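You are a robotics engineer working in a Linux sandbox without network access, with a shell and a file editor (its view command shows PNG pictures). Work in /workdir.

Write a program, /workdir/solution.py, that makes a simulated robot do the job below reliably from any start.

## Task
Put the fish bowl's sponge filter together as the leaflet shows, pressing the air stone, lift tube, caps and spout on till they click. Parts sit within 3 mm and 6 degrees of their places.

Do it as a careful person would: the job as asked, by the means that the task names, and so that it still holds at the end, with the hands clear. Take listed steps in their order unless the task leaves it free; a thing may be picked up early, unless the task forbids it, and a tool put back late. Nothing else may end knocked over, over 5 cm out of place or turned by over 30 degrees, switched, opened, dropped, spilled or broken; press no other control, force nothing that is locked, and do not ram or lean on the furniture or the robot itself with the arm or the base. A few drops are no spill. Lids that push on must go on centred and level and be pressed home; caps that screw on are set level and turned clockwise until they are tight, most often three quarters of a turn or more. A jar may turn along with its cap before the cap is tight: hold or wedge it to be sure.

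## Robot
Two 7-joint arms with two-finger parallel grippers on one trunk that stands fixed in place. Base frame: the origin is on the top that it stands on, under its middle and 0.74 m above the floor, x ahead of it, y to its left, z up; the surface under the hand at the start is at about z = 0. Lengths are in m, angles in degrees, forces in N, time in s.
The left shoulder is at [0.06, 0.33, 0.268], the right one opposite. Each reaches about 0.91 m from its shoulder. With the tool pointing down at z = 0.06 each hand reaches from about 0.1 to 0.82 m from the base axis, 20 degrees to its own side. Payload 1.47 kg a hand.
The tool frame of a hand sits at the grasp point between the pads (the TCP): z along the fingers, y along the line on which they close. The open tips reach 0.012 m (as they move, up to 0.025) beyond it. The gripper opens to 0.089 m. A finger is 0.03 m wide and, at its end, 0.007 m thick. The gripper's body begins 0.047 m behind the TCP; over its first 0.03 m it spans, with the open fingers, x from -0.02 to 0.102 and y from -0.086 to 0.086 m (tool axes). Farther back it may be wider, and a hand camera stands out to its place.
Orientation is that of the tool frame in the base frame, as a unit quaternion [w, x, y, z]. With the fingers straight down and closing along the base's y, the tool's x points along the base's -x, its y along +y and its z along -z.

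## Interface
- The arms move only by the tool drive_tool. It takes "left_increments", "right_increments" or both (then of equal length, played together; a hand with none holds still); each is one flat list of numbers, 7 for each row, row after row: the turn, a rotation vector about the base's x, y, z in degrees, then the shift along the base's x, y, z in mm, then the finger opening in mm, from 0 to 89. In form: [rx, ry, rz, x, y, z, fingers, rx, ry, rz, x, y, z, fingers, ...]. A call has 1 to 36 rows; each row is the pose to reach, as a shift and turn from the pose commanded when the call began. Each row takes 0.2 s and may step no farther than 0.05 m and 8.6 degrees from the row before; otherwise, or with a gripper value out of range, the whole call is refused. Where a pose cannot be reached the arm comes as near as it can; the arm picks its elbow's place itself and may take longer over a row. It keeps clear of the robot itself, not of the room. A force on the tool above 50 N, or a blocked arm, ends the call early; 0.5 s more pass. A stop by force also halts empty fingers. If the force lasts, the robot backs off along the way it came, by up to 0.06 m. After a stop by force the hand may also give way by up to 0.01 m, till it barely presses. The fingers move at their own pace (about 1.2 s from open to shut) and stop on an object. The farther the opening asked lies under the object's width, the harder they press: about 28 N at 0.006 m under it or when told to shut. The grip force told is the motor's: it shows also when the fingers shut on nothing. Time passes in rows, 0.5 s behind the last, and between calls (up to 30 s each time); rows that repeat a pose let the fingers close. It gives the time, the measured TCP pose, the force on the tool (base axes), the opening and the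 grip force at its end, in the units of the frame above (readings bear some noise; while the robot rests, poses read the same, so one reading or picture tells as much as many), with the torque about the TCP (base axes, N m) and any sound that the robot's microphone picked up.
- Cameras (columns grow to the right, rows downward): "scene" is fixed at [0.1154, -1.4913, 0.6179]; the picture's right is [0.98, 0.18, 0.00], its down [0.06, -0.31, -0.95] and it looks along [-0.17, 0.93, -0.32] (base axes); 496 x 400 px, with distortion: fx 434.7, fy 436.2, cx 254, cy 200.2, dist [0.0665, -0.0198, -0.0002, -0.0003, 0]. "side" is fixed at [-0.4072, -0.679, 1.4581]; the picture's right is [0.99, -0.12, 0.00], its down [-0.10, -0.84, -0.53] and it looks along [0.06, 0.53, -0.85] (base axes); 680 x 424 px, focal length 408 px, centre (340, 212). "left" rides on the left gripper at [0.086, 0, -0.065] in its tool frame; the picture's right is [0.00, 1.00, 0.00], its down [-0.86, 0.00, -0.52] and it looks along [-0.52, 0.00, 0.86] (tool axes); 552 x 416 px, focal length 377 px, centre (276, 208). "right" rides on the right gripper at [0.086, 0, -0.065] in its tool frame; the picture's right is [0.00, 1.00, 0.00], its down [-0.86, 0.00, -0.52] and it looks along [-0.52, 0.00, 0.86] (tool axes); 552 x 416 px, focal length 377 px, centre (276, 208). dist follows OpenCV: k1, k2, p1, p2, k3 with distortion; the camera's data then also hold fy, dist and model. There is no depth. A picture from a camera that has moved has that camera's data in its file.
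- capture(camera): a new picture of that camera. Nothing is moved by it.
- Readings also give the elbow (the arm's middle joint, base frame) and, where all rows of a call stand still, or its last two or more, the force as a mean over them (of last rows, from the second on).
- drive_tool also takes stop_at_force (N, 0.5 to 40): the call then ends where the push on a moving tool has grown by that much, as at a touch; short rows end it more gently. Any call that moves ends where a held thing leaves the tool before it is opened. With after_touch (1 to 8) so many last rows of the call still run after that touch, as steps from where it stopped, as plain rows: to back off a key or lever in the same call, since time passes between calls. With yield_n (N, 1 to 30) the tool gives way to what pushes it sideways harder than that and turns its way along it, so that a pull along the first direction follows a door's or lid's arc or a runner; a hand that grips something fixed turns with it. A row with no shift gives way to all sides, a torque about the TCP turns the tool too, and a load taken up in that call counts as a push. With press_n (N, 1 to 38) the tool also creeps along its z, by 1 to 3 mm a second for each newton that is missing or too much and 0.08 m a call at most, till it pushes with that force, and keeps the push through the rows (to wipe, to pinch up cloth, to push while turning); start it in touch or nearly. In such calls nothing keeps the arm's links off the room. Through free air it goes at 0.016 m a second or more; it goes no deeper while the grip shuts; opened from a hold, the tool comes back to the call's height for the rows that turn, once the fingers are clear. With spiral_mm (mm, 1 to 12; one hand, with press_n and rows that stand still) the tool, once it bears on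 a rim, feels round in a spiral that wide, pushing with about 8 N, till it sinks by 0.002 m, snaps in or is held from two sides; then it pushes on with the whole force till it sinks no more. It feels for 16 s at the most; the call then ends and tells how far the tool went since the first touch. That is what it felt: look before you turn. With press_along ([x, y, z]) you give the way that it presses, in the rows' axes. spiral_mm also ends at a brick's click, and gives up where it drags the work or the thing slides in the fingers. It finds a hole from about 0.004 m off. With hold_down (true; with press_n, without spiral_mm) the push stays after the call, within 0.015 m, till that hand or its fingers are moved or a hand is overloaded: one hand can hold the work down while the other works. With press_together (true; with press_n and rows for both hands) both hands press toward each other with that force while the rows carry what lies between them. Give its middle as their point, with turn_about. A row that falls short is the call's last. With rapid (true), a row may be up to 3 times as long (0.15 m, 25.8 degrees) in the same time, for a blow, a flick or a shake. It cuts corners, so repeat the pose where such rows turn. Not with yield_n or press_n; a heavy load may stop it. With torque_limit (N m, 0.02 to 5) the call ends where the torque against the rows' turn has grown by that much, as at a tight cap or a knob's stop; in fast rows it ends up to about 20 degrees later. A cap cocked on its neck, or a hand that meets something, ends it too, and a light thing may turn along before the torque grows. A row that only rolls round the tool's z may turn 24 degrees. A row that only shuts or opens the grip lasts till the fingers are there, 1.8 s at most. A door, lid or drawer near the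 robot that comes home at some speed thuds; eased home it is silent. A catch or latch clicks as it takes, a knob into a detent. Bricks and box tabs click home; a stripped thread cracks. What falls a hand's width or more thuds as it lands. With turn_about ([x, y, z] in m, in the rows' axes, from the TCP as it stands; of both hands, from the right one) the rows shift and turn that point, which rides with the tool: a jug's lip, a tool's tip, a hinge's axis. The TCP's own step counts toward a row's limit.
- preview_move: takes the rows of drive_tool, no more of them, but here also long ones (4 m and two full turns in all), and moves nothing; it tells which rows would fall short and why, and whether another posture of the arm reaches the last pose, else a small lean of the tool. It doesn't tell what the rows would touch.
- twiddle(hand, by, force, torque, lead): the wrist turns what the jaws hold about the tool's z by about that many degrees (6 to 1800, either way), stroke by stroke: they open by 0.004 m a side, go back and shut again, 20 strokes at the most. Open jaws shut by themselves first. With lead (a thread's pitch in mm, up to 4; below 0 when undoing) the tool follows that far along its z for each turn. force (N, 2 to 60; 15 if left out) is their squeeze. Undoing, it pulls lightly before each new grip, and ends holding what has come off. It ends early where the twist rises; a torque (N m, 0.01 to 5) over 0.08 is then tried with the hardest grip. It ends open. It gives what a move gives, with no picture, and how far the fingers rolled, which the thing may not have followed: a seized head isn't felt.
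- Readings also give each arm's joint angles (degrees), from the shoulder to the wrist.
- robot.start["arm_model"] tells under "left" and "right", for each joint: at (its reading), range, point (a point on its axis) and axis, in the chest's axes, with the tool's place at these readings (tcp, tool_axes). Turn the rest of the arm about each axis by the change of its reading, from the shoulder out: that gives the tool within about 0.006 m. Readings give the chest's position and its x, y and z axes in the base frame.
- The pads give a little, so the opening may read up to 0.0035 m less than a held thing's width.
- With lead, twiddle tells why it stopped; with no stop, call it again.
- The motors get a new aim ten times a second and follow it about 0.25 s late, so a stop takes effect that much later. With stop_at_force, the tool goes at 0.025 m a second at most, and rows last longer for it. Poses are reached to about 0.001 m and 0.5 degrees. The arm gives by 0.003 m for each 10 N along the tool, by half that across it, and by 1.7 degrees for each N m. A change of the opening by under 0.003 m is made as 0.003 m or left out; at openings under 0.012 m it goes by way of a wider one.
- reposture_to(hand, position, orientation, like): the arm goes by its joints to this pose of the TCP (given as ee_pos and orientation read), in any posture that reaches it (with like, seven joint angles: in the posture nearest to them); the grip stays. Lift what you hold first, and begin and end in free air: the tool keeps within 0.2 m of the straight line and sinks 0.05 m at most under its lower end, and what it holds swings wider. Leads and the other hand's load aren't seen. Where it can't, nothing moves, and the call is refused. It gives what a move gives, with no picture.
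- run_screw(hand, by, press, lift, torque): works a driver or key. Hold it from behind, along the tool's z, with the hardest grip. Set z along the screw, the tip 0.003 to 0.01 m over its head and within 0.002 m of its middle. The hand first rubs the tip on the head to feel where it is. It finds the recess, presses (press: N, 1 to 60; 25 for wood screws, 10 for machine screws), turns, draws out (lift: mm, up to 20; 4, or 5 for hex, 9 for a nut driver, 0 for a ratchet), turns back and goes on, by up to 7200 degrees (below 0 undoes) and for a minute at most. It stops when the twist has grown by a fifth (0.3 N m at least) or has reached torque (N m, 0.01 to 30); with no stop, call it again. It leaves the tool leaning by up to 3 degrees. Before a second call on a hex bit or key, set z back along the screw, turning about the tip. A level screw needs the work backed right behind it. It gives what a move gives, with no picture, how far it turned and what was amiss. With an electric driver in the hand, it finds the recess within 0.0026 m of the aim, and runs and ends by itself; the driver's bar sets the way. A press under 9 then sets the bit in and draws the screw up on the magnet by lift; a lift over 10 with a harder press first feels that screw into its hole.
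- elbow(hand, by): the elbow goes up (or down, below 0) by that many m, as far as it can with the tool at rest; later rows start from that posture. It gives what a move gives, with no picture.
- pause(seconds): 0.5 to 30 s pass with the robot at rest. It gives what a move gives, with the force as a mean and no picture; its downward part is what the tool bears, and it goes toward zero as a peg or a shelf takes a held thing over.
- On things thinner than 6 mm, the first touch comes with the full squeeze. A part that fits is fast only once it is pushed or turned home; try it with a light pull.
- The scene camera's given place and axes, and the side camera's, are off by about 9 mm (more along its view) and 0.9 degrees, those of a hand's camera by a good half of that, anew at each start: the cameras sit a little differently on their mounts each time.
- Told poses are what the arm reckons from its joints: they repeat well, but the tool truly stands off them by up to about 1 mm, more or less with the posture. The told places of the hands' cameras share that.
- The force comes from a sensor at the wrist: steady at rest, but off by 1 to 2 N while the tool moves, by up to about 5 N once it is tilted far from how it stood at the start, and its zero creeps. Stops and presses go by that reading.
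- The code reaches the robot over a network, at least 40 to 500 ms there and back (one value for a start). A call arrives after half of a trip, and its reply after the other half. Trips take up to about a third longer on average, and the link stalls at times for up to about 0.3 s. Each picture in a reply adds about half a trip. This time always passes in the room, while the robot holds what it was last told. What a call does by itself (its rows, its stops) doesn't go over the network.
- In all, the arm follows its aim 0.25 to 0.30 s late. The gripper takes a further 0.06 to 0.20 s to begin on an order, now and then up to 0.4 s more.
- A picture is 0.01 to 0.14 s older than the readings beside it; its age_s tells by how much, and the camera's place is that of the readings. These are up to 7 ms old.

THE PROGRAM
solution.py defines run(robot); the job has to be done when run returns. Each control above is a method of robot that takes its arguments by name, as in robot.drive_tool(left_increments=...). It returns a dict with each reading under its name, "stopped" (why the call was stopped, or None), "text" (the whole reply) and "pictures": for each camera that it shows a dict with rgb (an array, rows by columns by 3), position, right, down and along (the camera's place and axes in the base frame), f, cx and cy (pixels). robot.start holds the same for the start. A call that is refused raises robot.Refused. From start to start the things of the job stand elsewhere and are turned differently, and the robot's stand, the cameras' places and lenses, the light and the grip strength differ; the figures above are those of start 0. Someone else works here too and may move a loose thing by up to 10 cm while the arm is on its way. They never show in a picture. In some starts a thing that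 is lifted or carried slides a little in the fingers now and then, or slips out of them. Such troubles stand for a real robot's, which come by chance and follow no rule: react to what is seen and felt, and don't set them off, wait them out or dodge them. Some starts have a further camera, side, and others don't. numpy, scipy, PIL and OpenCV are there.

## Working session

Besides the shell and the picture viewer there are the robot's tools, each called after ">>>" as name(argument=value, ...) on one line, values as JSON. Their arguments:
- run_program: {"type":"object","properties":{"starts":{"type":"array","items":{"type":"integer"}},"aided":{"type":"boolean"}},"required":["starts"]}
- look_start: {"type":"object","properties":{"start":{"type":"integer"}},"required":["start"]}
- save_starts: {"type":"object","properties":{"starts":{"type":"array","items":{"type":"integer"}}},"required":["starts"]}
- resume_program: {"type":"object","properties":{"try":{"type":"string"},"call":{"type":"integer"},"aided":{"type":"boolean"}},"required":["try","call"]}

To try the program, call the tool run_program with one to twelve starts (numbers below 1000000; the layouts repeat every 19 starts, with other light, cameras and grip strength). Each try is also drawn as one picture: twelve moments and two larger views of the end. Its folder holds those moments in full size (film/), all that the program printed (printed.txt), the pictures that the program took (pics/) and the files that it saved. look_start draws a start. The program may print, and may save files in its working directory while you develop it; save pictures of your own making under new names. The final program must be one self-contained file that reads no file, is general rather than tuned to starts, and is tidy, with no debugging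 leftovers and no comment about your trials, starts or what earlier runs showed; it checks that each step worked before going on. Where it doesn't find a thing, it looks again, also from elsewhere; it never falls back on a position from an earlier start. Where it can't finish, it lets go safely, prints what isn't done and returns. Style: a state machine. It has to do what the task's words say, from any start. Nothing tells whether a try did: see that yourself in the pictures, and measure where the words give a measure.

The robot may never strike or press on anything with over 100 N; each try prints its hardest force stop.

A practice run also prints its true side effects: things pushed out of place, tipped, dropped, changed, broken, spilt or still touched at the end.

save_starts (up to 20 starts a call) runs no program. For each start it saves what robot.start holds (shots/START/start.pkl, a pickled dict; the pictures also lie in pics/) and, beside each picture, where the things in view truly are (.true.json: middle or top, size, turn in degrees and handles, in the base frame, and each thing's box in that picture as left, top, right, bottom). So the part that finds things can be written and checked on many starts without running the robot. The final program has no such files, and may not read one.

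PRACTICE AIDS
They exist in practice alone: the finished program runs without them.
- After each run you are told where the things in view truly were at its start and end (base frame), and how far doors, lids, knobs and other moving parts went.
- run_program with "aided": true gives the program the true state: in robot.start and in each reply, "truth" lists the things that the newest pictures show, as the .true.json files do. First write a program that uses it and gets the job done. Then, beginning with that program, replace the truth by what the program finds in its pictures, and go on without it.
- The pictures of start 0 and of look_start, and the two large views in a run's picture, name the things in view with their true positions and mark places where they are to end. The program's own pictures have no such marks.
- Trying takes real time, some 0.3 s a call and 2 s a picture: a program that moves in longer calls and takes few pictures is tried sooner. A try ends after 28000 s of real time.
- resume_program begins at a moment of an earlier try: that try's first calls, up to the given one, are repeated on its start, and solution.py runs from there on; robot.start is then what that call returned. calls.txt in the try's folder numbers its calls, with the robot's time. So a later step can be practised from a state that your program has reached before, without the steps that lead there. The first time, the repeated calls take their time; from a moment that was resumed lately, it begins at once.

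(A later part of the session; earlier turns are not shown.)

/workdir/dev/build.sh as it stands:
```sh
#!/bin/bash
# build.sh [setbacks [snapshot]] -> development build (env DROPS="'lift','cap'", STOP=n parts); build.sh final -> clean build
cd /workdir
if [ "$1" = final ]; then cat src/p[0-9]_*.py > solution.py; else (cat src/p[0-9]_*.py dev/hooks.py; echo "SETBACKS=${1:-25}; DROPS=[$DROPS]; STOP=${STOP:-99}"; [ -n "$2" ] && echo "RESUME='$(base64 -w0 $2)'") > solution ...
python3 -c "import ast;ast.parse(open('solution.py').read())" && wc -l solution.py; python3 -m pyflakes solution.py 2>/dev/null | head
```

>>> run_program(starts=[100,101,102,103,104,105,106,107,108,109,110,111])

```text
start 100: the program ran to its end; ended at 1148 s after 570 calls; force stops 0; side effects: none; picture: runs/037_start100/film.png
truly, at the start (base frame, m): strainer tube middle [0.365, 0.13, 0.055], turned -90.0 degrees; coarse filter sponge middle [0.369, 0.198, 0.025], turned 91.0 degrees; fine filter sponge middle [0.418, -0.254, 0.02], turned 49.0 degrees; strainer tube middle [0.305, 0.13, 0.055], turned -90.0 degrees; coarse filter sponge middle [0.246, 0.283, 0.025], turned -9.0 degrees; fine filter sponge middle [0.182, -0.092, 0.02], turned -132.0 degrees; air stone middle [0.301, -0.209, 0.014], turned -139.0 degrees; lift tube middle [0.365, -0.08, 0.058], turned -90.0 degrees; filter spout middle [0.242, -0.01, 0.023], turned 127.0 degrees; strainer cap middle [0.218, 0.142, 0.016], turned -179.0 degrees; strainer cap middle [0.4, 0.297, 0.012], turned 63.0 degrees; filter leaflet middle [0.552, 0.01, 0.133], turned -91.0 degrees; candle cup middle [0.39, 0.345, 0.026], turned -90.0 degrees; candle cup middle [0.31, 0.345, 0.026], turned -90.0 degrees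; filter foot middle [0.336, 0.025, 0.028], turned -90.0 degrees; drip dish middle [0.4, 0.42, 0.016], turned -90.0 degrees
truly, at the end (base frame, m): strainer tube middle [0.329, -0.008, 0.061], turned 7.0 degrees; coarse filter sponge middle [0.33, 0.06, 0.051], turned 44.0 degrees; fine filter sponge middle [0.328, -0.008, 0.082], turned -133.0 degrees; strainer tube middle [0.33, 0.059, 0.061], turned 179.0 degrees; coarse filter sponge middle [0.329, -0.008, 0.051], turned -28.0 degrees; fine filter sponge middle [0.33, 0.059, 0.082], turned -52.0 degrees; lift tube middle [0.329, 0.026, 0.082], turned 77.0 degrees; filter spout middle [0.321, 0.026, 0.137], turned -90.0 degrees; strainer cap middle [0.33, 0.059, 0.105], turned 75.0 degrees; strainer cap middle [0.329, -0.008, 0.105], turned 81.0 degrees; crystal ball middle [0.23, 0.83, 0.028], turned -90.0 degrees; pink candle middle [0.22, 0.588, 0.059], turned -90.0 degrees; crystal ball middle [0.31, 0.83, 0.028], turned -90.0 degrees; green candle middle [0.22, 0.543, 0.059], turned -90.0 degrees; crystal ball middle [0.39, 0.83, 0.028], turned -90.0 degrees; dark green work board middle [0.31, 0.625, 0.005], turned -90.0 degrees
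set_down: the left arm was stopped on its way
recover: the air stone is no longer between the fingers
air stone fitted
lift tube fitted
strainer tube fitted
strainer tube fitted
coarse sponge fitted
coarse sponge fitted
fine sponge fitted
fine sponge fitted
cap fitted
cap fitted
spout fitted
the filter is put together

start 101: the program ran to its end; ended at 857 s after 532 calls; force stops 0; side effects: none; picture: runs/037_start101/film.png
truly, at the start (base frame, m): strainer tube middle [0.415, 0.13, 0.055], turned -90.0 degrees; coarse filter sponge middle [0.382, 0.283, 0.025], turned 142.0 degrees; fine filter sponge middle [0.484, -0.245, 0.02], turned -44.0 degrees; strainer tube middle [0.355, 0.13, 0.055], turned -90.0 degrees; coarse filter sponge middle [0.272, 0.223, 0.025], turned 162.0 degrees; fine filter sponge middle [0.23, 0.121, 0.02], turned -151.0 degrees; lift tube middle [0.415, -0.08, 0.058], turned -90.0 degrees; filter spout middle [0.302, 0.001, 0.023], turned -165.0 degrees; strainer cap middle [0.462, 0.163, 0.016], turned 40.0 degrees; filter leaflet middle [0.604, 0.048, 0.133], turned -87.0 degrees; filter foot middle [0.386, 0.025, 0.028], turned -90.0 degrees; beige work board middle [0.36, 0.025, 0.014], turned -90.0 degrees; candle cup middle [0.44, 0.345, 0.026], turned -90.0 degrees; candle cup middle [0.36, 0.345, 0.026], turned -90.0 degrees; candle cup middle [0.28, 0.345, 0.026], turned -90.0 degrees; drip dish middle [0.45, 0.42, 0.016], turned -90.0 degrees
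truly, at the end (base frame, m): strainer tube middle [0.378, -0.007, 0.061], turned -31.0 degrees; coarse filter sponge middle [0.378, -0.007, 0.051], turned 123.0 degrees; fine filter sponge middle [0.378, -0.007, 0.082], turned 74.0 degrees; strainer tube middle [0.38, 0.061, 0.061], turned 151.0 degrees; coarse filter sponge middle [0.38, 0.06, 0.051], turned 61.0 degrees; fine filter sponge middle [0.38, 0.061, 0.082], turned -54.0 degrees; lift tube middle [0.379, 0.027, 0.082], turned 90.0 degrees; filter spout middle [0.371, 0.027, 0.137], turned -90.0 degrees; strainer cap middle [0.378, -0.007, 0.105], turned 164.0 degrees; strainer cap middle [0.38, 0.061, 0.105], turned -66.0 degrees; crystal ball middle [0.28, 0.83, 0.028], turned -90.0 degrees; crystal ball middle [0.36, 0.83, 0.028], turned -90.0 degrees; candle block middle [0.27, 0.543, 0.022], turned -90.0 degrees; cream candle middle [0.27, 0.498, 0.059], turned -90.0 degrees; dark green work board middle [0.36, 0.625, 0.005], turned -90.0 degrees; crystal ball middle [0.44, 0.83, 0.028], turned -90.0 degrees
air stone fitted
lift tube fitted
strainer tube fitted
strainer tube fitted
coarse sponge fitted
coarse sponge fitted
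fine sponge fitted
align: the right arm was stopped on its way
recover: the fine sponge is no longer between the fingers
fine sponge fitted
cap fitted
pick: the right arm finds no way there
cap fitted
spout fitted
the filter is put together

start 102: the program ran to its end; ended at 1107 s after 583 calls; force stops 0; side effects: none; picture: runs/037_start102/film.png
truly, at the start (base frame, m): strainer tube middle [0.415, 0.23, 0.055], turned -90.0 degrees; coarse filter sponge middle [0.227, 0.361, 0.02], turned 95.0 degrees; fine filter sponge middle [0.369, -0.131, 0.025], turned -118.0 degrees; strainer tube middle [0.355, 0.23, 0.055], turned -90.0 degrees; coarse filter sponge middle [0.369, 0.35, 0.025], turned 95.0 degrees; fine filter sponge middle [0.231, 0.191, 0.02], turned 26.0 degrees; air stone middle [0.485, 0.283, 0.005], turned -65.0 degrees; lift tube middle [0.415, 0.02, 0.058], turned -90.0 degrees; filter spout middle [0.219, -0.093, 0.011], turned -92.0 degrees; strainer cap middle [0.3, 0.107, 0.016], turned 86.0 degrees; strainer cap middle [0.468, 0.35, 0.016], turned -158.0 degrees; filter leaflet middle [0.595, 0.125, 0.133], turned -90.0 degrees; filter foot middle [0.386, 0.125, 0.028], turned -90.0 degrees; candle cup middle [0.36, 0.445, 0.026], turned -90.0 degrees; beige work board middle [0.36, 0.125, 0.014], turned -90.0 degrees; candle cup middle [0.44, 0.445, 0.026], turned -90.0 degrees
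truly, at the end (base frame, m): strainer tube middle [0.38, 0.092, 0.061], turned -170.0 degrees; coarse filter sponge middle [0.381, 0.092, 0.051], turned 53.0 degrees; fine filter sponge middle [0.381, 0.092, 0.082], turned -162.0 degrees; strainer tube middle [0.38, 0.159, 0.061], turned -179.0 degrees; coarse filter sponge middle [0.38, 0.16, 0.051], turned -9.0 degrees; fine filter sponge middle [0.38, 0.16, 0.082], turned 114.0 degrees; lift tube middle [0.38, 0.125, 0.082], turned 76.0 degrees; filter spout middle [0.372, 0.125, 0.137], turned -89.0 degrees; strainer cap middle [0.38, 0.159, 0.105], turned -3.0 degrees; strainer cap middle [0.38, 0.092, 0.105], turned 151.0 degrees; pink candle middle [0.27, 0.688, 0.059], turned -90.0 degrees; green candle middle [0.27, 0.643, 0.059], turned -90.0 degrees; cream candle middle [0.27, 0.598, 0.059], turned -90.0 degrees; crystal ball middle [0.28, 0.93, 0.028], turned -90.0 degrees; candle block middle [0.27, 0.643, 0.022], turned -90.0 degrees; dark green work board middle [0.36, 0.725, 0.005], turned -90.0 degrees
air stone fitted
lift tube fitted
strainer tube fitted
strainer tube fitted
coarse sponge fitted
coarse sponge fitted
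fine sponge fitted
fine sponge fitted
cap fitted
cap fitted
spout fitted
the filter is put together

start 103: the program ran to its end; ended at 1185 s after 604 calls; force stops 0; side effects: none; picture: runs/037_start103/film.png
truly, at the start (base frame, m): strainer tube middle [0.415, 0.13, 0.055], turned -90.0 degrees; coarse filter sponge middle [0.305, -0.033, 0.025], turned -8.0 degrees; fine filter sponge middle [0.453, -0.133, 0.025], turned 51.0 degrees; strainer tube middle [0.355, 0.13, 0.055], turned -90.0 degrees; coarse filter sponge middle [0.379, 0.195, 0.025], turned -36.0 degrees; fine filter sponge middle [0.253, -0.196, 0.025], turned 129.0 degrees; lift tube middle [0.415, -0.08, 0.058], turned -90.0 degrees; filter spout middle [0.366, -0.26, 0.011], turned 45.0 degrees; strainer cap middle [0.262, 0.069, 0.016], turned 19.0 degrees; strainer cap middle [0.243, 0.149, 0.013], turned -113.0 degrees; candle cup middle [0.44, 0.345, 0.026], turned -90.0 degrees; candle cup middle [0.36, 0.345, 0.026], turned -90.0 degrees; filter foot middle [0.386, 0.025, 0.028], turned -90.0 degrees; candle cup middle [0.28, 0.345, 0.026], turned -90.0 degrees; drip dish middle [0.45, 0.42, 0.016], turned -90.0 degrees; drip dish middle [0.365, 0.42, 0.016], turned -90.0 degrees
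truly, at the end (base frame, m): strainer tube middle [0.378, -0.006, 0.061], turned -27.0 degrees; coarse filter sponge middle [0.38, 0.061, 0.051], turned -147.0 degrees; fine filter sponge middle [0.38, 0.061, 0.082], turned -55.0 degrees; strainer tube middle [0.38, 0.062, 0.061], turned 170.0 degrees; coarse filter sponge middle [0.378, -0.007, 0.051], turned -30.0 degrees; fine filter sponge middle [0.378, -0.007, 0.082], turned 28.0 degrees; lift tube middle [0.379, 0.028, 0.082], turned 90.0 degrees; filter spout middle [0.37, 0.028, 0.137], turned -92.0 degrees; strainer cap middle [0.38, 0.062, 0.105], turned 29.0 degrees; strainer cap middle [0.378, -0.006, 0.105], turned 164.0 degrees; crystal ball middle [0.28, 0.83, 0.028], turned -90.0 degrees; crystal ball middle [0.36, 0.83, 0.028], turned -90.0 degrees; dark green work board middle [0.36, 0.625, 0.005], turned -90.0 degrees; crystal ball middle [0.44, 0.83, 0.028], turned -90.0 degrees; candle holder base middle [0.4, 0.625, 0.105], turned -90.0 degrees
air stone fitted
lift tube fitted
strainer tube fitted
strainer tube fitted
coarse sponge fitted
coarse sponge fitted
fine sponge fitted
fine sponge fitted
cap fitted
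cap fitted
spout fitted
the filter is put together

start 104: the program ran to its end; ended at 1165 s after 572 calls; force stops 0; side effects: none; picture: runs/037_start104/film.png
truly, at the start (base frame, m): strainer tube middle [0.365, 0.18, 0.055], turned -90.0 degrees; coarse filter sponge middle [0.257, 0.301, 0.025], turned 148.0 degrees; fine filter sponge middle [0.409, -0.255, 0.016], turned 178.0 degrees; strainer tube middle [0.305, 0.18, 0.055], turned -90.0 degrees; coarse filter sponge middle [0.219, 0.091, 0.025], turned -124.0 degrees; fine filter sponge middle [0.297, -0.201, 0.021], turned 157.0 degrees; air stone middle [0.241, 0.24, 0.014], turned 126.0 degrees; lift tube middle [0.365, -0.03, 0.058], turned -90.0 degrees; filter spout middle [0.18, -0.02, 0.014], turned -17.0 degrees; strainer cap middle [0.246, 0.03, 0.016], turned -8.0 degrees; strainer cap middle [0.182, -0.1, 0.007], turned 18.0 degrees; filter leaflet middle [0.544, 0.063, 0.133], turned -93.0 degrees; filter foot middle [0.336, 0.075, 0.028], turned -90.0 degrees; beige work board middle [0.31, 0.075, 0.014], turned -90.0 degrees; candle cup middle [0.39, 0.395, 0.026], turned -90.0 degrees; candle cup middle [0.31, 0.395, 0.026], turned -90.0 degrees
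truly, at the end (base frame, m): strainer tube middle [0.33, 0.038, 0.061], turned -171.0 degrees; coarse filter sponge middle [0.33, 0.038, 0.051], turned -136.0 degrees; fine filter sponge middle [0.33, 0.037, 0.082], turned 45.0 degrees; coarse filter sponge middle [0.33, 0.105, 0.051], turned 93.0 degrees; fine filter sponge middle [0.33, 0.105, 0.082], turned 16.0 degrees; lift tube middle [0.33, 0.071, 0.082], turned 90.0 degrees; filter spout middle [0.321, 0.071, 0.137], turned -90.0 degrees; strainer cap middle [0.33, 0.105, 0.105], turned -116.0 degrees; strainer cap middle [0.33, 0.038, 0.105], turned 75.0 degrees; pink candle middle [0.22, 0.638, 0.059], turned -90.0 degrees; crystal ball middle [0.23, 0.88, 0.028], turned -90.0 degrees; green candle middle [0.22, 0.593, 0.059], turned -90.0 degrees; crystal ball middle [0.31, 0.88, 0.028], turned -90.0 degrees; cream candle middle [0.22, 0.548, 0.059], turned -90.0 degrees; candle block middle [0.22, 0.593, 0.022], turned -90.0 degrees; dark green work board middle [0.31, 0.675, 0.005], turned -90.0 degrees
air stone fitted
lift tube fitted
strainer tube fitted
strainer tube fitted
pick: the coarse sponge is no longer under the hand
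coarse sponge fitted
coarse sponge fitted
fine sponge fitted
fine sponge fitted
align: the cap is far out of line with its seat
cap fitted
cap fitted
spout fitted
the filter is put together

start 105: the program ran to its end; ended at 944 s after 513 calls; force stops 0; side effects: none; picture: runs/037_start105/film.png
truly, at the start (base frame, m): strainer tube middle [0.365, 0.13, 0.055], turned -90.0 degrees; coarse filter sponge middle [0.188, -0.007, 0.021], turned 26.0 degrees; fine filter sponge middle [0.347, -0.249, 0.021], turned -127.0 degrees; strainer tube middle [0.305, 0.13, 0.055], turned -90.0 degrees; coarse filter sponge middle [0.213, 0.225, 0.025], turned -123.0 degrees; fine filter sponge middle [0.189, -0.195, 0.022], turned -45.0 degrees; air stone middle [0.403, 0.245, 0.014], turned 2.0 degrees; lift tube middle [0.365, -0.08, 0.058], turned -90.0 degrees; filter spout middle [0.303, -0.141, 0.023], turned -13.0 degrees; strainer cap middle [0.336, 0.276, 0.016], turned -4.0 degrees; strainer cap middle [0.228, -0.086, 0.016], turned 162.0 degrees; filter leaflet middle [0.547, 0.018, 0.133], turned -87.0 degrees; filter foot middle [0.336, 0.025, 0.028], turned -90.0 degrees; beige work board middle [0.31, 0.025, 0.014], turned -90.0 degrees; candle cup middle [0.31, 0.345, 0.026], turned -90.0 degrees; candle cup middle [0.39, 0.345, 0.026], turned -90.0 degrees
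truly, at the end (base frame, m): strainer tube middle [0.33, -0.009, 0.061], turned -152.0 degrees; coarse filter sponge middle [0.33, 0.059, 0.051], turned 99.0 degrees; fine filter sponge middle [0.33, -0.009, 0.082], turned 66.0 degrees; strainer tube middle [0.33, 0.06, 0.061], turned 176.0 degrees; coarse filter sponge middle [0.331, -0.008, 0.051], turned 165.0 degrees; fine filter sponge middle [0.33, 0.059, 0.082], turned 32.0 degrees; lift tube middle [0.33, 0.025, 0.082], turned 90.0 degrees; filter spout middle [0.322, 0.025, 0.137], turned -90.0 degrees; strainer cap middle [0.33, -0.009, 0.105], turned -5.0 degrees; strainer cap middle [0.33, 0.06, 0.105], turned 57.0 degrees; crystal ball middle [0.23, 0.83, 0.028], turned -90.0 degrees; pink candle middle [0.22, 0.588, 0.059], turned -90.0 degrees; crystal ball middle [0.31, 0.83, 0.028], turned -90.0 degrees; green candle middle [0.22, 0.543, 0.059], turned -90.0 degrees; crystal ball middle [0.39, 0.83, 0.028], turned -90.0 degrees; dark green work board middle [0.31, 0.625, 0.005], turned -90.0 degrees
air stone fitted
lift tube fitted
strainer tube fitted
strainer tube fitted
coarse sponge fitted
coarse sponge fitted
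fine sponge fitted
fine sponge fitted
cap fitted
cap fitted
pick: the spout is no longer under the hand
spout fitted
the filter is put together

start 106: the program ran to its end; ended at 1013 s after 548 calls; force stops 1, the hardest at 50 N; side effects: none; picture: runs/037_start106/film.png
truly, at the start (base frame, m): strainer tube middle [0.365, 0.13, 0.055], turned -90.0 degrees; coarse filter sponge middle [0.342, 0.249, 0.025], turned 89.0 degrees; fine filter sponge middle [0.405, -0.216, 0.025], turned 159.0 degrees; strainer tube middle [0.305, 0.13, 0.055], turned -90.0 degrees; coarse filter sponge middle [0.203, 0.204, 0.025], turned -7.0 degrees; fine filter sponge middle [0.238, -0.146, 0.025], turned 51.0 degrees; air stone middle [0.36, 0.191, 0.014], turned -22.0 degrees; lift tube middle [0.365, -0.08, 0.058], turned -90.0 degrees; filter spout middle [0.227, -0.249, 0.014], turned -143.0 degrees; strainer cap middle [0.307, -0.166, 0.016], turned 46.0 degrees; strainer cap middle [0.291, 0.251, 0.016], turned 1.0 degrees; filter leaflet middle [0.539, 0.052, 0.133], turned -91.0 degrees; filter foot middle [0.336, 0.025, 0.028], turned -90.0 degrees; candle cup middle [0.39, 0.345, 0.026], turned -90.0 degrees; candle cup middle [0.31, 0.345, 0.026], turned -90.0 degrees; beige work board middle [0.31, 0.025, 0.014], turned -90.0 degrees
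truly, at the end (base frame, m): strainer tube middle [0.331, -0.008, 0.061], turned -10.0 degrees; coarse filter sponge middle [0.331, 0.059, 0.051], turned 13.0 degrees; fine filter sponge middle [0.331, -0.008, 0.082], turned 57.0 degrees; strainer tube middle [0.331, 0.059, 0.061], turned 46.0 degrees; coarse filter sponge middle [0.331, -0.008, 0.051], turned -110.0 degrees; fine filter sponge middle [0.331, 0.059, 0.082], turned -57.0 degrees; lift tube middle [0.331, 0.025, 0.082], turned 89.0 degrees; filter spout middle [0.322, 0.025, 0.137], turned -90.0 degrees; strainer cap middle [0.331, -0.008, 0.105], turned -60.0 degrees; strainer cap middle [0.331, 0.059, 0.105], turned -106.0 degrees; crystal ball middle [0.23, 0.83, 0.028], turned -90.0 degrees; crystal ball middle [0.31, 0.83, 0.028], turned -90.0 degrees; pink candle middle [0.22, 0.588, 0.059], turned -90.0 degrees; green candle middle [0.22, 0.543, 0.059], turned -90.0 degrees; crystal ball middle [0.39, 0.83, 0.028], turned -90.0 degrees; dark green work board middle [0.31, 0.625, 0.005], turned -90.0 degrees
air stone fitted
lift tube fitted
strainer tube fitted
strainer tube fitted
coarse sponge fitted
coarse sponge fitted
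fine sponge fitted
fine sponge fitted
cap fitted
cap fitted
spout fitted
the filter is put together

start 107: the program ran to its end; ended at 808 s after 476 calls; force stops 0; side effects: none; picture: runs/037_start107/film.png
truly, at the start (base frame, m): strainer tube middle [0.415, 0.08, 0.055], turned -90.0 degrees; coarse filter sponge middle [0.278, 0.129, 0.025], turned -93.0 degrees; fine filter sponge middle [0.511, -0.288, 0.016], turned 47.0 degrees; strainer tube middle [0.355, 0.08, 0.055], turned -90.0 degrees; coarse filter sponge middle [0.308, 0.197, 0.025], turned -109.0 degrees; fine filter sponge middle [0.293, -0.217, 0.025], turned -151.0 degrees; air stone middle [0.256, -0.002, 0.014], turned 21.0 degrees; lift tube middle [0.415, -0.13, 0.058], turned -90.0 degrees; filter spout middle [0.229, -0.106, 0.014], turned -40.0 degrees; strainer cap middle [0.423, 0.241, 0.013], turned 104.0 degrees; strainer cap middle [0.243, 0.2, 0.012], turned -120.0 degrees; filter foot middle [0.386, -0.025, 0.028], turned -90.0 degrees; filter leaflet middle [0.59, -0.011, 0.133], turned -88.0 degrees; candle cup middle [0.44, 0.295, 0.026], turned -90.0 degrees; candle cup middle [0.36, 0.295, 0.026], turned -90.0 degrees; beige work board middle [0.36, -0.025, 0.014], turned -90.0 degrees
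truly, at the end (base frame, m): strainer tube middle [0.38, -0.059, 0.061], turned 4.0 degrees; coarse filter sponge middle [0.381, 0.008, 0.051], turned -168.0 degrees; fine filter sponge middle [0.38, -0.059, 0.082], turned -133.0 degrees; strainer tube middle [0.38, 0.008, 0.061], turned -174.0 degrees; coarse filter sponge middle [0.38, -0.058, 0.051], turned 178.0 degrees; fine filter sponge middle [0.381, 0.009, 0.082], turned 103.0 degrees; lift tube middle [0.38, -0.025, 0.082], turned 15.0 degrees; filter spout middle [0.371, -0.025, 0.137], turned -90.0 degrees; strainer cap middle [0.38, -0.059, 0.105], turned 75.0 degrees; strainer cap middle [0.38, 0.008, 0.105], turned -21.0 degrees; crystal ball middle [0.28, 0.78, 0.028], turned -90.0 degrees; crystal ball middle [0.36, 0.78, 0.028], turned -90.0 degrees; pink candle middle [0.27, 0.538, 0.059], turned -90.0 degrees; green candle middle [0.27, 0.493, 0.059], turned -90.0 degrees; crystal ball middle [0.44, 0.78, 0.028], turned -90.0 degrees
air stone fitted
lift tube fitted
strainer tube fitted
strainer tube fitted
coarse sponge fitted
coarse sponge fitted
fine sponge fitted
fine sponge fitted
cap fitted
cap fitted
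spout fitted
the filter is put together

start 108: the program ran to its end; ended at 1032 s after 587 calls; force stops 0; side effects: none; picture: runs/037_start108/film.png
truly, at the start (base frame, m): strainer tube middle [0.365, 0.23, 0.055], turned -90.0 degrees; coarse filter sponge middle [0.343, 0.366, 0.025], turned 167.0 degrees; fine filter sponge middle [0.372, -0.191, 0.016], turned 17.0 degrees; strainer tube middle [0.305, 0.23, 0.055], turned -90.0 degrees; coarse filter sponge middle [0.27, 0.304, 0.025], turned -22.0 degrees; fine filter sponge middle [0.279, -0.143, 0.022], turned 105.0 degrees; air stone middle [0.187, -0.12, 0.005], turned 178.0 degrees; lift tube middle [0.365, 0.02, 0.058], turned -90.0 degrees; filter spout middle [0.226, 0.04, 0.023], turned 10.0 degrees; strainer cap middle [0.243, 0.11, 0.016], turned 163.0 degrees; strainer cap middle [0.215, 0.212, 0.016], turned -46.0 degrees; filter leaflet middle [0.536, 0.106, 0.133], turned -89.0 degrees; filter foot middle [0.336, 0.125, 0.028], turned -90.0 degrees; candle cup middle [0.39, 0.445, 0.026], turned -90.0 degrees; candle cup middle [0.31, 0.445, 0.026], turned -90.0 degrees; beige work board middle [0.31, 0.125, 0.014], turned -90.0 degrees
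truly, at the end (base frame, m): strainer tube middle [0.329, 0.09, 0.061], turned 29.0 degrees; coarse filter sponge middle [0.329, 0.091, 0.051], turned -102.0 degrees; fine filter sponge middle [0.329, 0.091, 0.082], turned -89.0 degrees; strainer tube middle [0.328, 0.158, 0.061], turned -170.0 degrees; coarse filter sponge middle [0.327, 0.158, 0.051], turned -143.0 degrees; fine filter sponge middle [0.328, 0.158, 0.082], turned -56.0 degrees; lift tube middle [0.328, 0.124, 0.082], turned 129.0 degrees; filter spout middle [0.32, 0.124, 0.137], turned -86.0 degrees; strainer cap middle [0.328, 0.158, 0.105], turned 92.0 degrees; strainer cap middle [0.329, 0.09, 0.105], turned -165.0 degrees; pink candle middle [0.22, 0.688, 0.059], turned -90.0 degrees; green candle middle [0.22, 0.643, 0.059], turned -90.0 degrees; cream candle middle [0.22, 0.598, 0.059], turned -90.0 degrees; crystal ball middle [0.23, 0.93, 0.028], turned -90.0 degrees; candle block middle [0.22, 0.643, 0.022], turned -90.0 degrees; dark green work board middle [0.31, 0.725, 0.005], turned -90.0 degrees
air stone fitted
lift tube fitted
strainer tube fitted
strainer tube fitted
coarse sponge fitted
coarse sponge fitted
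fine sponge fitted
fine sponge fitted
cap fitted
cap fitted
spout fitted
the filter is put together

start 109: the program ran to its end; ended at 964 s after 548 calls; force stops 0; side effects: none; picture: runs/037_start109/film.png
truly, at the start (base frame, m): strainer tube middle [0.415, 0.03, 0.055], turned -90.0 degrees; coarse filter sponge middle [0.44, 0.166, 0.025], turned -153.0 degrees; fine filter sponge middle [0.444, -0.293, 0.025], turned 149.0 degrees; strainer tube middle [0.355, 0.03, 0.055], turned -90.0 degrees; coarse filter sponge middle [0.332, 0.179, 0.025], turned -119.0 degrees; fine filter sponge middle [0.273, -0.276, 0.025], turned -144.0 degrees; lift tube middle [0.415, -0.18, 0.058], turned -90.0 degrees; filter spout middle [0.224, -0.073, 0.011], turned -102.0 degrees; strainer cap middle [0.269, 0.05, 0.016], turned 37.0 degrees; strainer cap middle [0.455, 0.069, 0.016], turned 103.0 degrees; filter leaflet middle [0.599, -0.14, 0.133], turned -90.0 degrees; candle cup middle [0.44, 0.245, 0.026], turned -90.0 degrees; filter foot middle [0.386, -0.075, 0.028], turned -90.0 degrees; candle cup middle [0.36, 0.245, 0.026], turned -90.0 degrees; beige work board middle [0.36, -0.075, 0.014], turned -90.0 degrees; candle cup middle [0.28, 0.245, 0.026], turned -90.0 degrees
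truly, at the end (base frame, m): strainer tube middle [0.38, -0.108, 0.061], turned -13.0 degrees; coarse filter sponge middle [0.381, -0.041, 0.051], turned -150.0 degrees; fine filter sponge middle [0.38, -0.108, 0.082], turned -76.0 degrees; strainer tube middle [0.38, -0.04, 0.061], turned 169.0 degrees; coarse filter sponge middle [0.38, -0.109, 0.051], turned -179.0 degrees; fine filter sponge middle [0.381, -0.04, 0.082], turned 113.0 degrees; lift tube middle [0.38, -0.074, 0.082], turned 90.0 degrees; filter spout middle [0.372, -0.075, 0.137], turned -90.0 degrees; strainer cap middle [0.38, -0.108, 0.105], turned 89.0 degrees; strainer cap middle [0.38, -0.04, 0.105], turned 148.0 degrees; crystal ball middle [0.28, 0.73, 0.028], turned -90.0 degrees; crystal ball middle [0.36, 0.73, 0.028], turned -90.0 degrees; pink candle middle [0.27, 0.488, 0.059], turned -90.0 degrees; crystal ball middle [0.44, 0.73, 0.028], turned -90.0 degrees
air stone fitted
lift tube fitted
strainer tube fitted
strainer tube fitted
coarse sponge fitted
coarse sponge fitted
fine sponge fitted
fine sponge fitted
cap fitted
pick: the hand was stopped as it rose
recover: the cap is no longer between the fingers
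cap fitted
spout fitted
the filter is put together

start 110: the program ran to its end; ended at 993 s after 530 calls; force stops 0; side effects: none; picture: runs/037_start110/film.png
truly, at the start (base frame, m): strainer tube middle [0.315, 0.03, 0.055], turned -90.0 degrees; coarse filter sponge middle [0.162, 0.152, 0.025], turned 174.0 degrees; fine filter sponge middle [0.354, -0.311, 0.025], turned 148.0 degrees; strainer tube middle [0.255, 0.03, 0.055], turned -90.0 degrees; coarse filter sponge middle [0.142, -0.159, 0.022], turned 2.0 degrees; fine filter sponge middle [0.222, -0.184, 0.025], turned 41.0 degrees; lift tube middle [0.315, -0.18, 0.058], turned -90.0 degrees; filter spout middle [0.127, -0.033, 0.015], turned -86.0 degrees; strainer cap middle [0.2, 0.072, 0.016], turned 82.0 degrees; strainer cap middle [0.175, 0.013, 0.016], turned -25.0 degrees; filter leaflet middle [0.495, -0.075, 0.133], turned -90.0 degrees; filter foot middle [0.286, -0.075, 0.028], turned -90.0 degrees; candle cup middle [0.34, 0.245, 0.026], turned -90.0 degrees; beige work board middle [0.26, -0.075, 0.014], turned -90.0 degrees; candle cup middle [0.26, 0.245, 0.026], turned -90.0 degrees; drip dish middle [0.35, 0.32, 0.016], turned -90.0 degrees
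truly, at the end (base frame, m): strainer tube middle [0.28, -0.109, 0.061], turned 1.0 degrees; coarse filter sponge middle [0.28, -0.11, 0.051], turned 117.0 degrees; fine filter sponge middle [0.279, -0.11, 0.082], turned -106.0 degrees; strainer tube middle [0.28, -0.042, 0.061], turned 166.0 degrees; coarse filter sponge middle [0.28, -0.041, 0.051], turned 69.0 degrees; fine filter sponge middle [0.28, -0.041, 0.082], turned -62.0 degrees; lift tube middle [0.28, -0.075, 0.082], turned 90.0 degrees; filter spout middle [0.271, -0.075, 0.137], turned -90.0 degrees; strainer cap middle [0.28, -0.109, 0.105], turned -14.0 degrees; strainer cap middle [0.28, -0.042, 0.105], turned -1.0 degrees; crystal ball middle [0.18, 0.73, 0.028], turned -90.0 degrees; crystal ball middle [0.26, 0.73, 0.028], turned -90.0 degrees; crystal ball middle [0.34, 0.73, 0.028], turned -90.0 degrees; candle holder base middle [0.3, 0.525, 0.105], turned -90.0 degrees; dark green work board middle [0.26, 0.525, 0.005], turned -90.0 degrees
air stone fitted
lift tube fitted
strainer tube fitted
strainer tube fitted
coarse sponge fitted
coarse sponge fitted
fine sponge fitted
fine sponge fitted
cap fitted
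cap fitted
spout fitted
the filter is put together

start 111: the program ran to its end; ended at 1040 s after 516 calls; force stops 0; side effects: none; picture: runs/037_start111/film.png
truly, at the start (base frame, m): strainer tube middle [0.315, 0.18, 0.055], turned -90.0 degrees; coarse filter sponge middle [0.165, 0.069, 0.025], turned 95.0 degrees; fine filter sponge middle [0.336, -0.156, 0.025], turned -147.0 degrees; strainer tube middle [0.255, 0.18, 0.055], turned -90.0 degrees; coarse filter sponge middle [0.197, 0.253, 0.025], turned 148.0 degrees; fine filter sponge middle [0.187, -0.144, 0.025], turned -169.0 degrees; lift tube middle [0.315, -0.03, 0.058], turned -90.0 degrees; filter spout middle [0.221, -0.079, 0.023], turned 66.0 degrees; strainer cap middle [0.131, 0.134, 0.007], turned 55.0 degrees; strainer cap middle [0.285, 0.341, 0.013], turned 75.0 degrees; filter leaflet middle [0.49, 0.015, 0.133], turned -91.0 degrees; candle cup middle [0.34, 0.395, 0.026], turned -90.0 degrees; drip dish middle [0.35, 0.47, 0.016], turned -90.0 degrees; candle cup middle [0.26, 0.395, 0.026], turned -90.0 degrees; drip dish middle [0.265, 0.47, 0.016], turned -90.0 degrees; candle holder leaflet middle [0.504, 0.675, 0.133], turned -90.0 degrees
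truly, at the end (base frame, m): strainer tube middle [0.28, 0.041, 0.061], turned -165.0 degrees; coarse filter sponge middle [0.281, 0.109, 0.051], turned 63.0 degrees; fine filter sponge middle [0.28, 0.042, 0.082], turned 109.0 degrees; coarse filter sponge middle [0.28, 0.042, 0.051], turned 60.0 degrees; fine filter sponge middle [0.281, 0.109, 0.082], turned 164.0 degrees; lift tube middle [0.28, 0.075, 0.082], turned 120.0 degrees; filter spout middle [0.272, 0.075, 0.137], turned -90.0 degrees; strainer cap middle [0.28, 0.109, 0.105], turned -47.0 degrees; strainer cap middle [0.28, 0.041, 0.105], turned 91.0 degrees; pink candle middle [0.17, 0.638, 0.059], turned -90.0 degrees; crystal ball middle [0.18, 0.88, 0.028], turned -90.0 degrees; crystal ball middle [0.26, 0.88, 0.028], turned -90.0 degrees; green candle middle [0.17, 0.593, 0.059], turned -90.0 degrees; candle holder base middle [0.3, 0.675, 0.105], turned -90.0 degrees; dark green work board middle [0.26, 0.675, 0.005], turned -90.0 degrees; cream candle middle [0.17, 0.548, 0.059], turned -90.0 degrees
air stone fitted
lift tube fitted
strainer tube fitted
strainer tube fitted
coarse sponge fitted
coarse sponge fitted
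fine sponge fitted
fine sponge fitted
cap fitted
cap fitted
spout fitted
the filter is put together
```

```bash
cd /workdir && md5sum solution.py && cat dev/end.py | head -30 && OMP_NUM_THREADS=1 python3 dev/end.py 037 2>&1 | tail -15 | cut -c1-200; ls runs/037_start106; head -5 runs/037_start106/calls.txt | cut -c1-300
```

```text
0d278922ea591b70ee85914e25e064cf  solution.py
# end.py RUN : montage of each try's last picture, and the last logged truth if any
import sys,glob,pickle,os,numpy as np
from PIL import Image,ImageDraw
runs=sorted(glob.glob(f'/workdir/runs/{sys.argv[1]}_start*'),key=lambda r:int(r.split('start')[1])); ims=[]
for r in runs:
    fs=sorted(glob.glob(r+'/pics/*.png'),key=lambda f:int(os.path.basename(f).split('_')[0]))
    for f in fs[-int(sys.argv[2]) if len(sys.argv)>2 else -1:]:
        im=Image.open(f).convert('RGB').crop((156,70,396,330)).resize((300,325),Image.LANCZOS); im=im.point(lambda v:min(255,int(255*(v/255)**.75))); ImageDraw.Draw(im).text((3,3),r.split('_')[-1],fill=(255,255,0)); ims.append(im)
    if os.path.exists(r+'/views.pk'):
        f=open(r+'/views.pk','rb'); M=[]
        while True:
            try: M.append(pickle.load(f))
            except EOFError: break
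        T={(t['name'],round(t['centre'][1]*100)):t for m in M[-2:] for t in m['truth'] or []}.values()
        foot=[t for t in T if t['name']=='filter foot']
        if foot: print(r.split('/')[-1],'foot',foot[0]['yaw'],sorted({(t['name'].split()[0 if 'sponge' in t['name'] or 'tube' in t['name'] else 1][:4],round(t['centre'][2]*1000),int(np.sign(round((t['centre'][1]-foot[0]['centre'][1])*50))))+((t['yaw'],) if 'spout' in t['name'] else ()) for t in T if t['name'] in('air stone','lift tube','strainer tube','coarse filter sponge','fine filter sponge','strainer cap','filter spout')}).__repr__().replace("'",'').replace(', ',' '))
C=6 if len(ims)>8 else 4; M=Image.new('RGB',(300*C,325*((len(ims)+C-1)//C)))
for k,i in enumerate(ims): M.paste(i,(k%C*300,k//C*325))
M.save('/tmp/end.png')
calls.txt
film
film.png
pics
printed.txt
solution.py
1 0.2 s preview_move
2 5.2 s drive_tool
3 9.1 s drive_tool
4 9.3 s preview_move
5 14.5 s drive_tool
```

View /tmp/end.png

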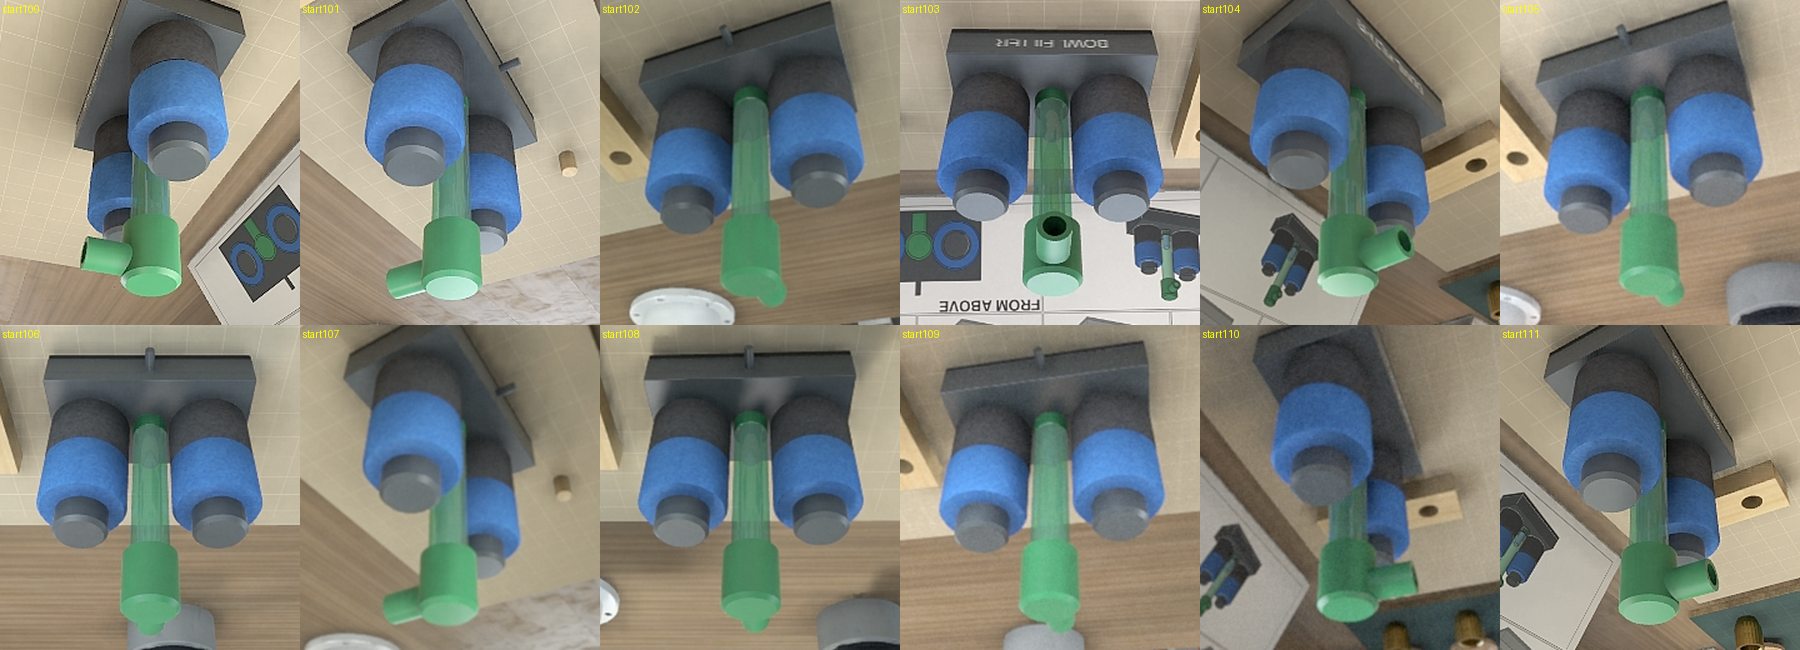

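View /workdir/runs/037_start104/film.png

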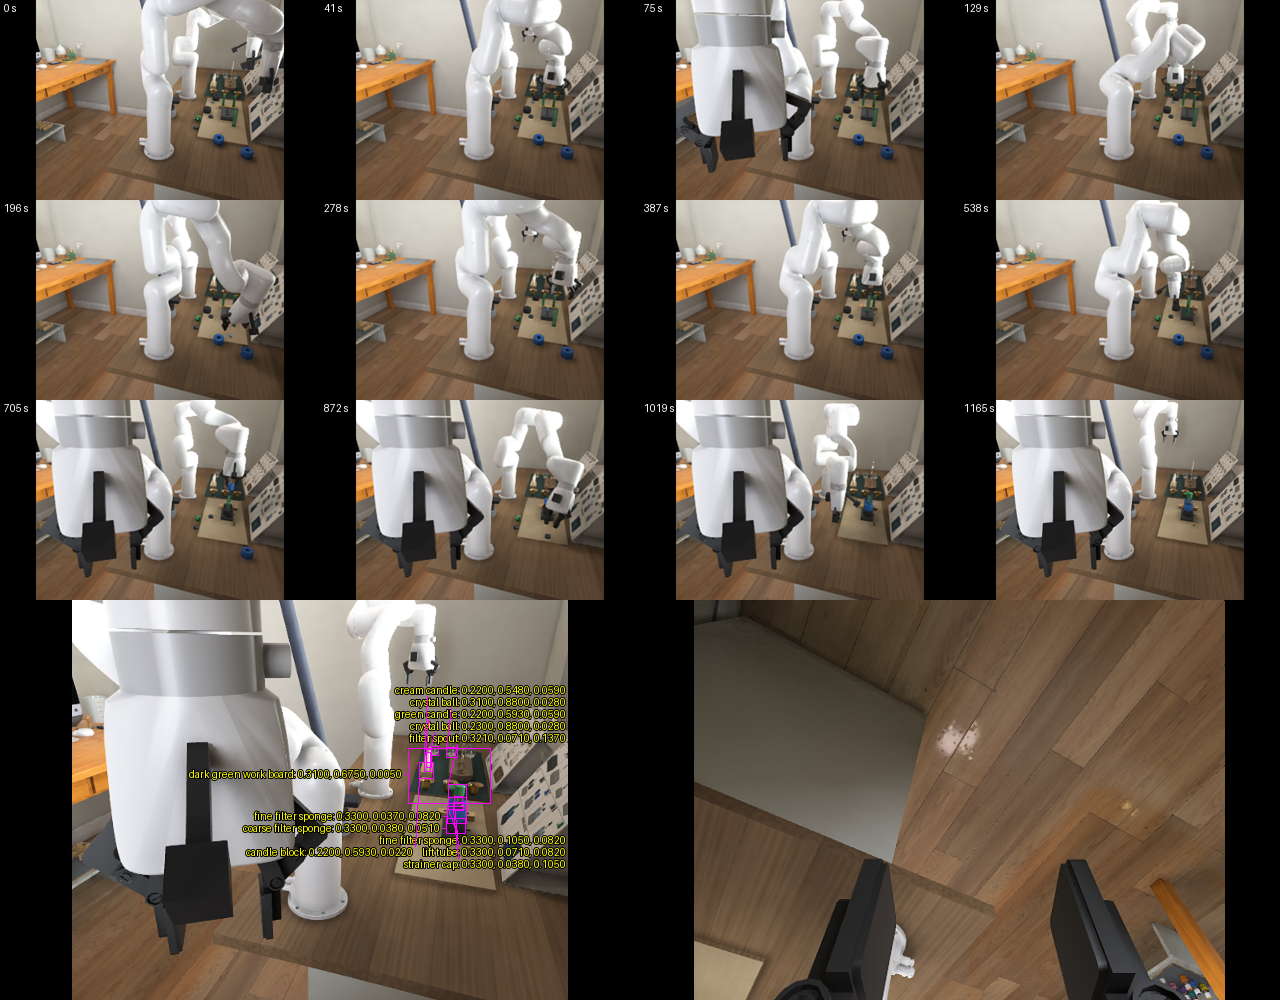

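```bash
cd /workdir && cp solution.py /tmp/final_037.py && dev/build.sh 40 && tail -1 solution.py
```

```text
2617 solution.py
SETBACKS=40; DROPS=[]; STOP=99
```

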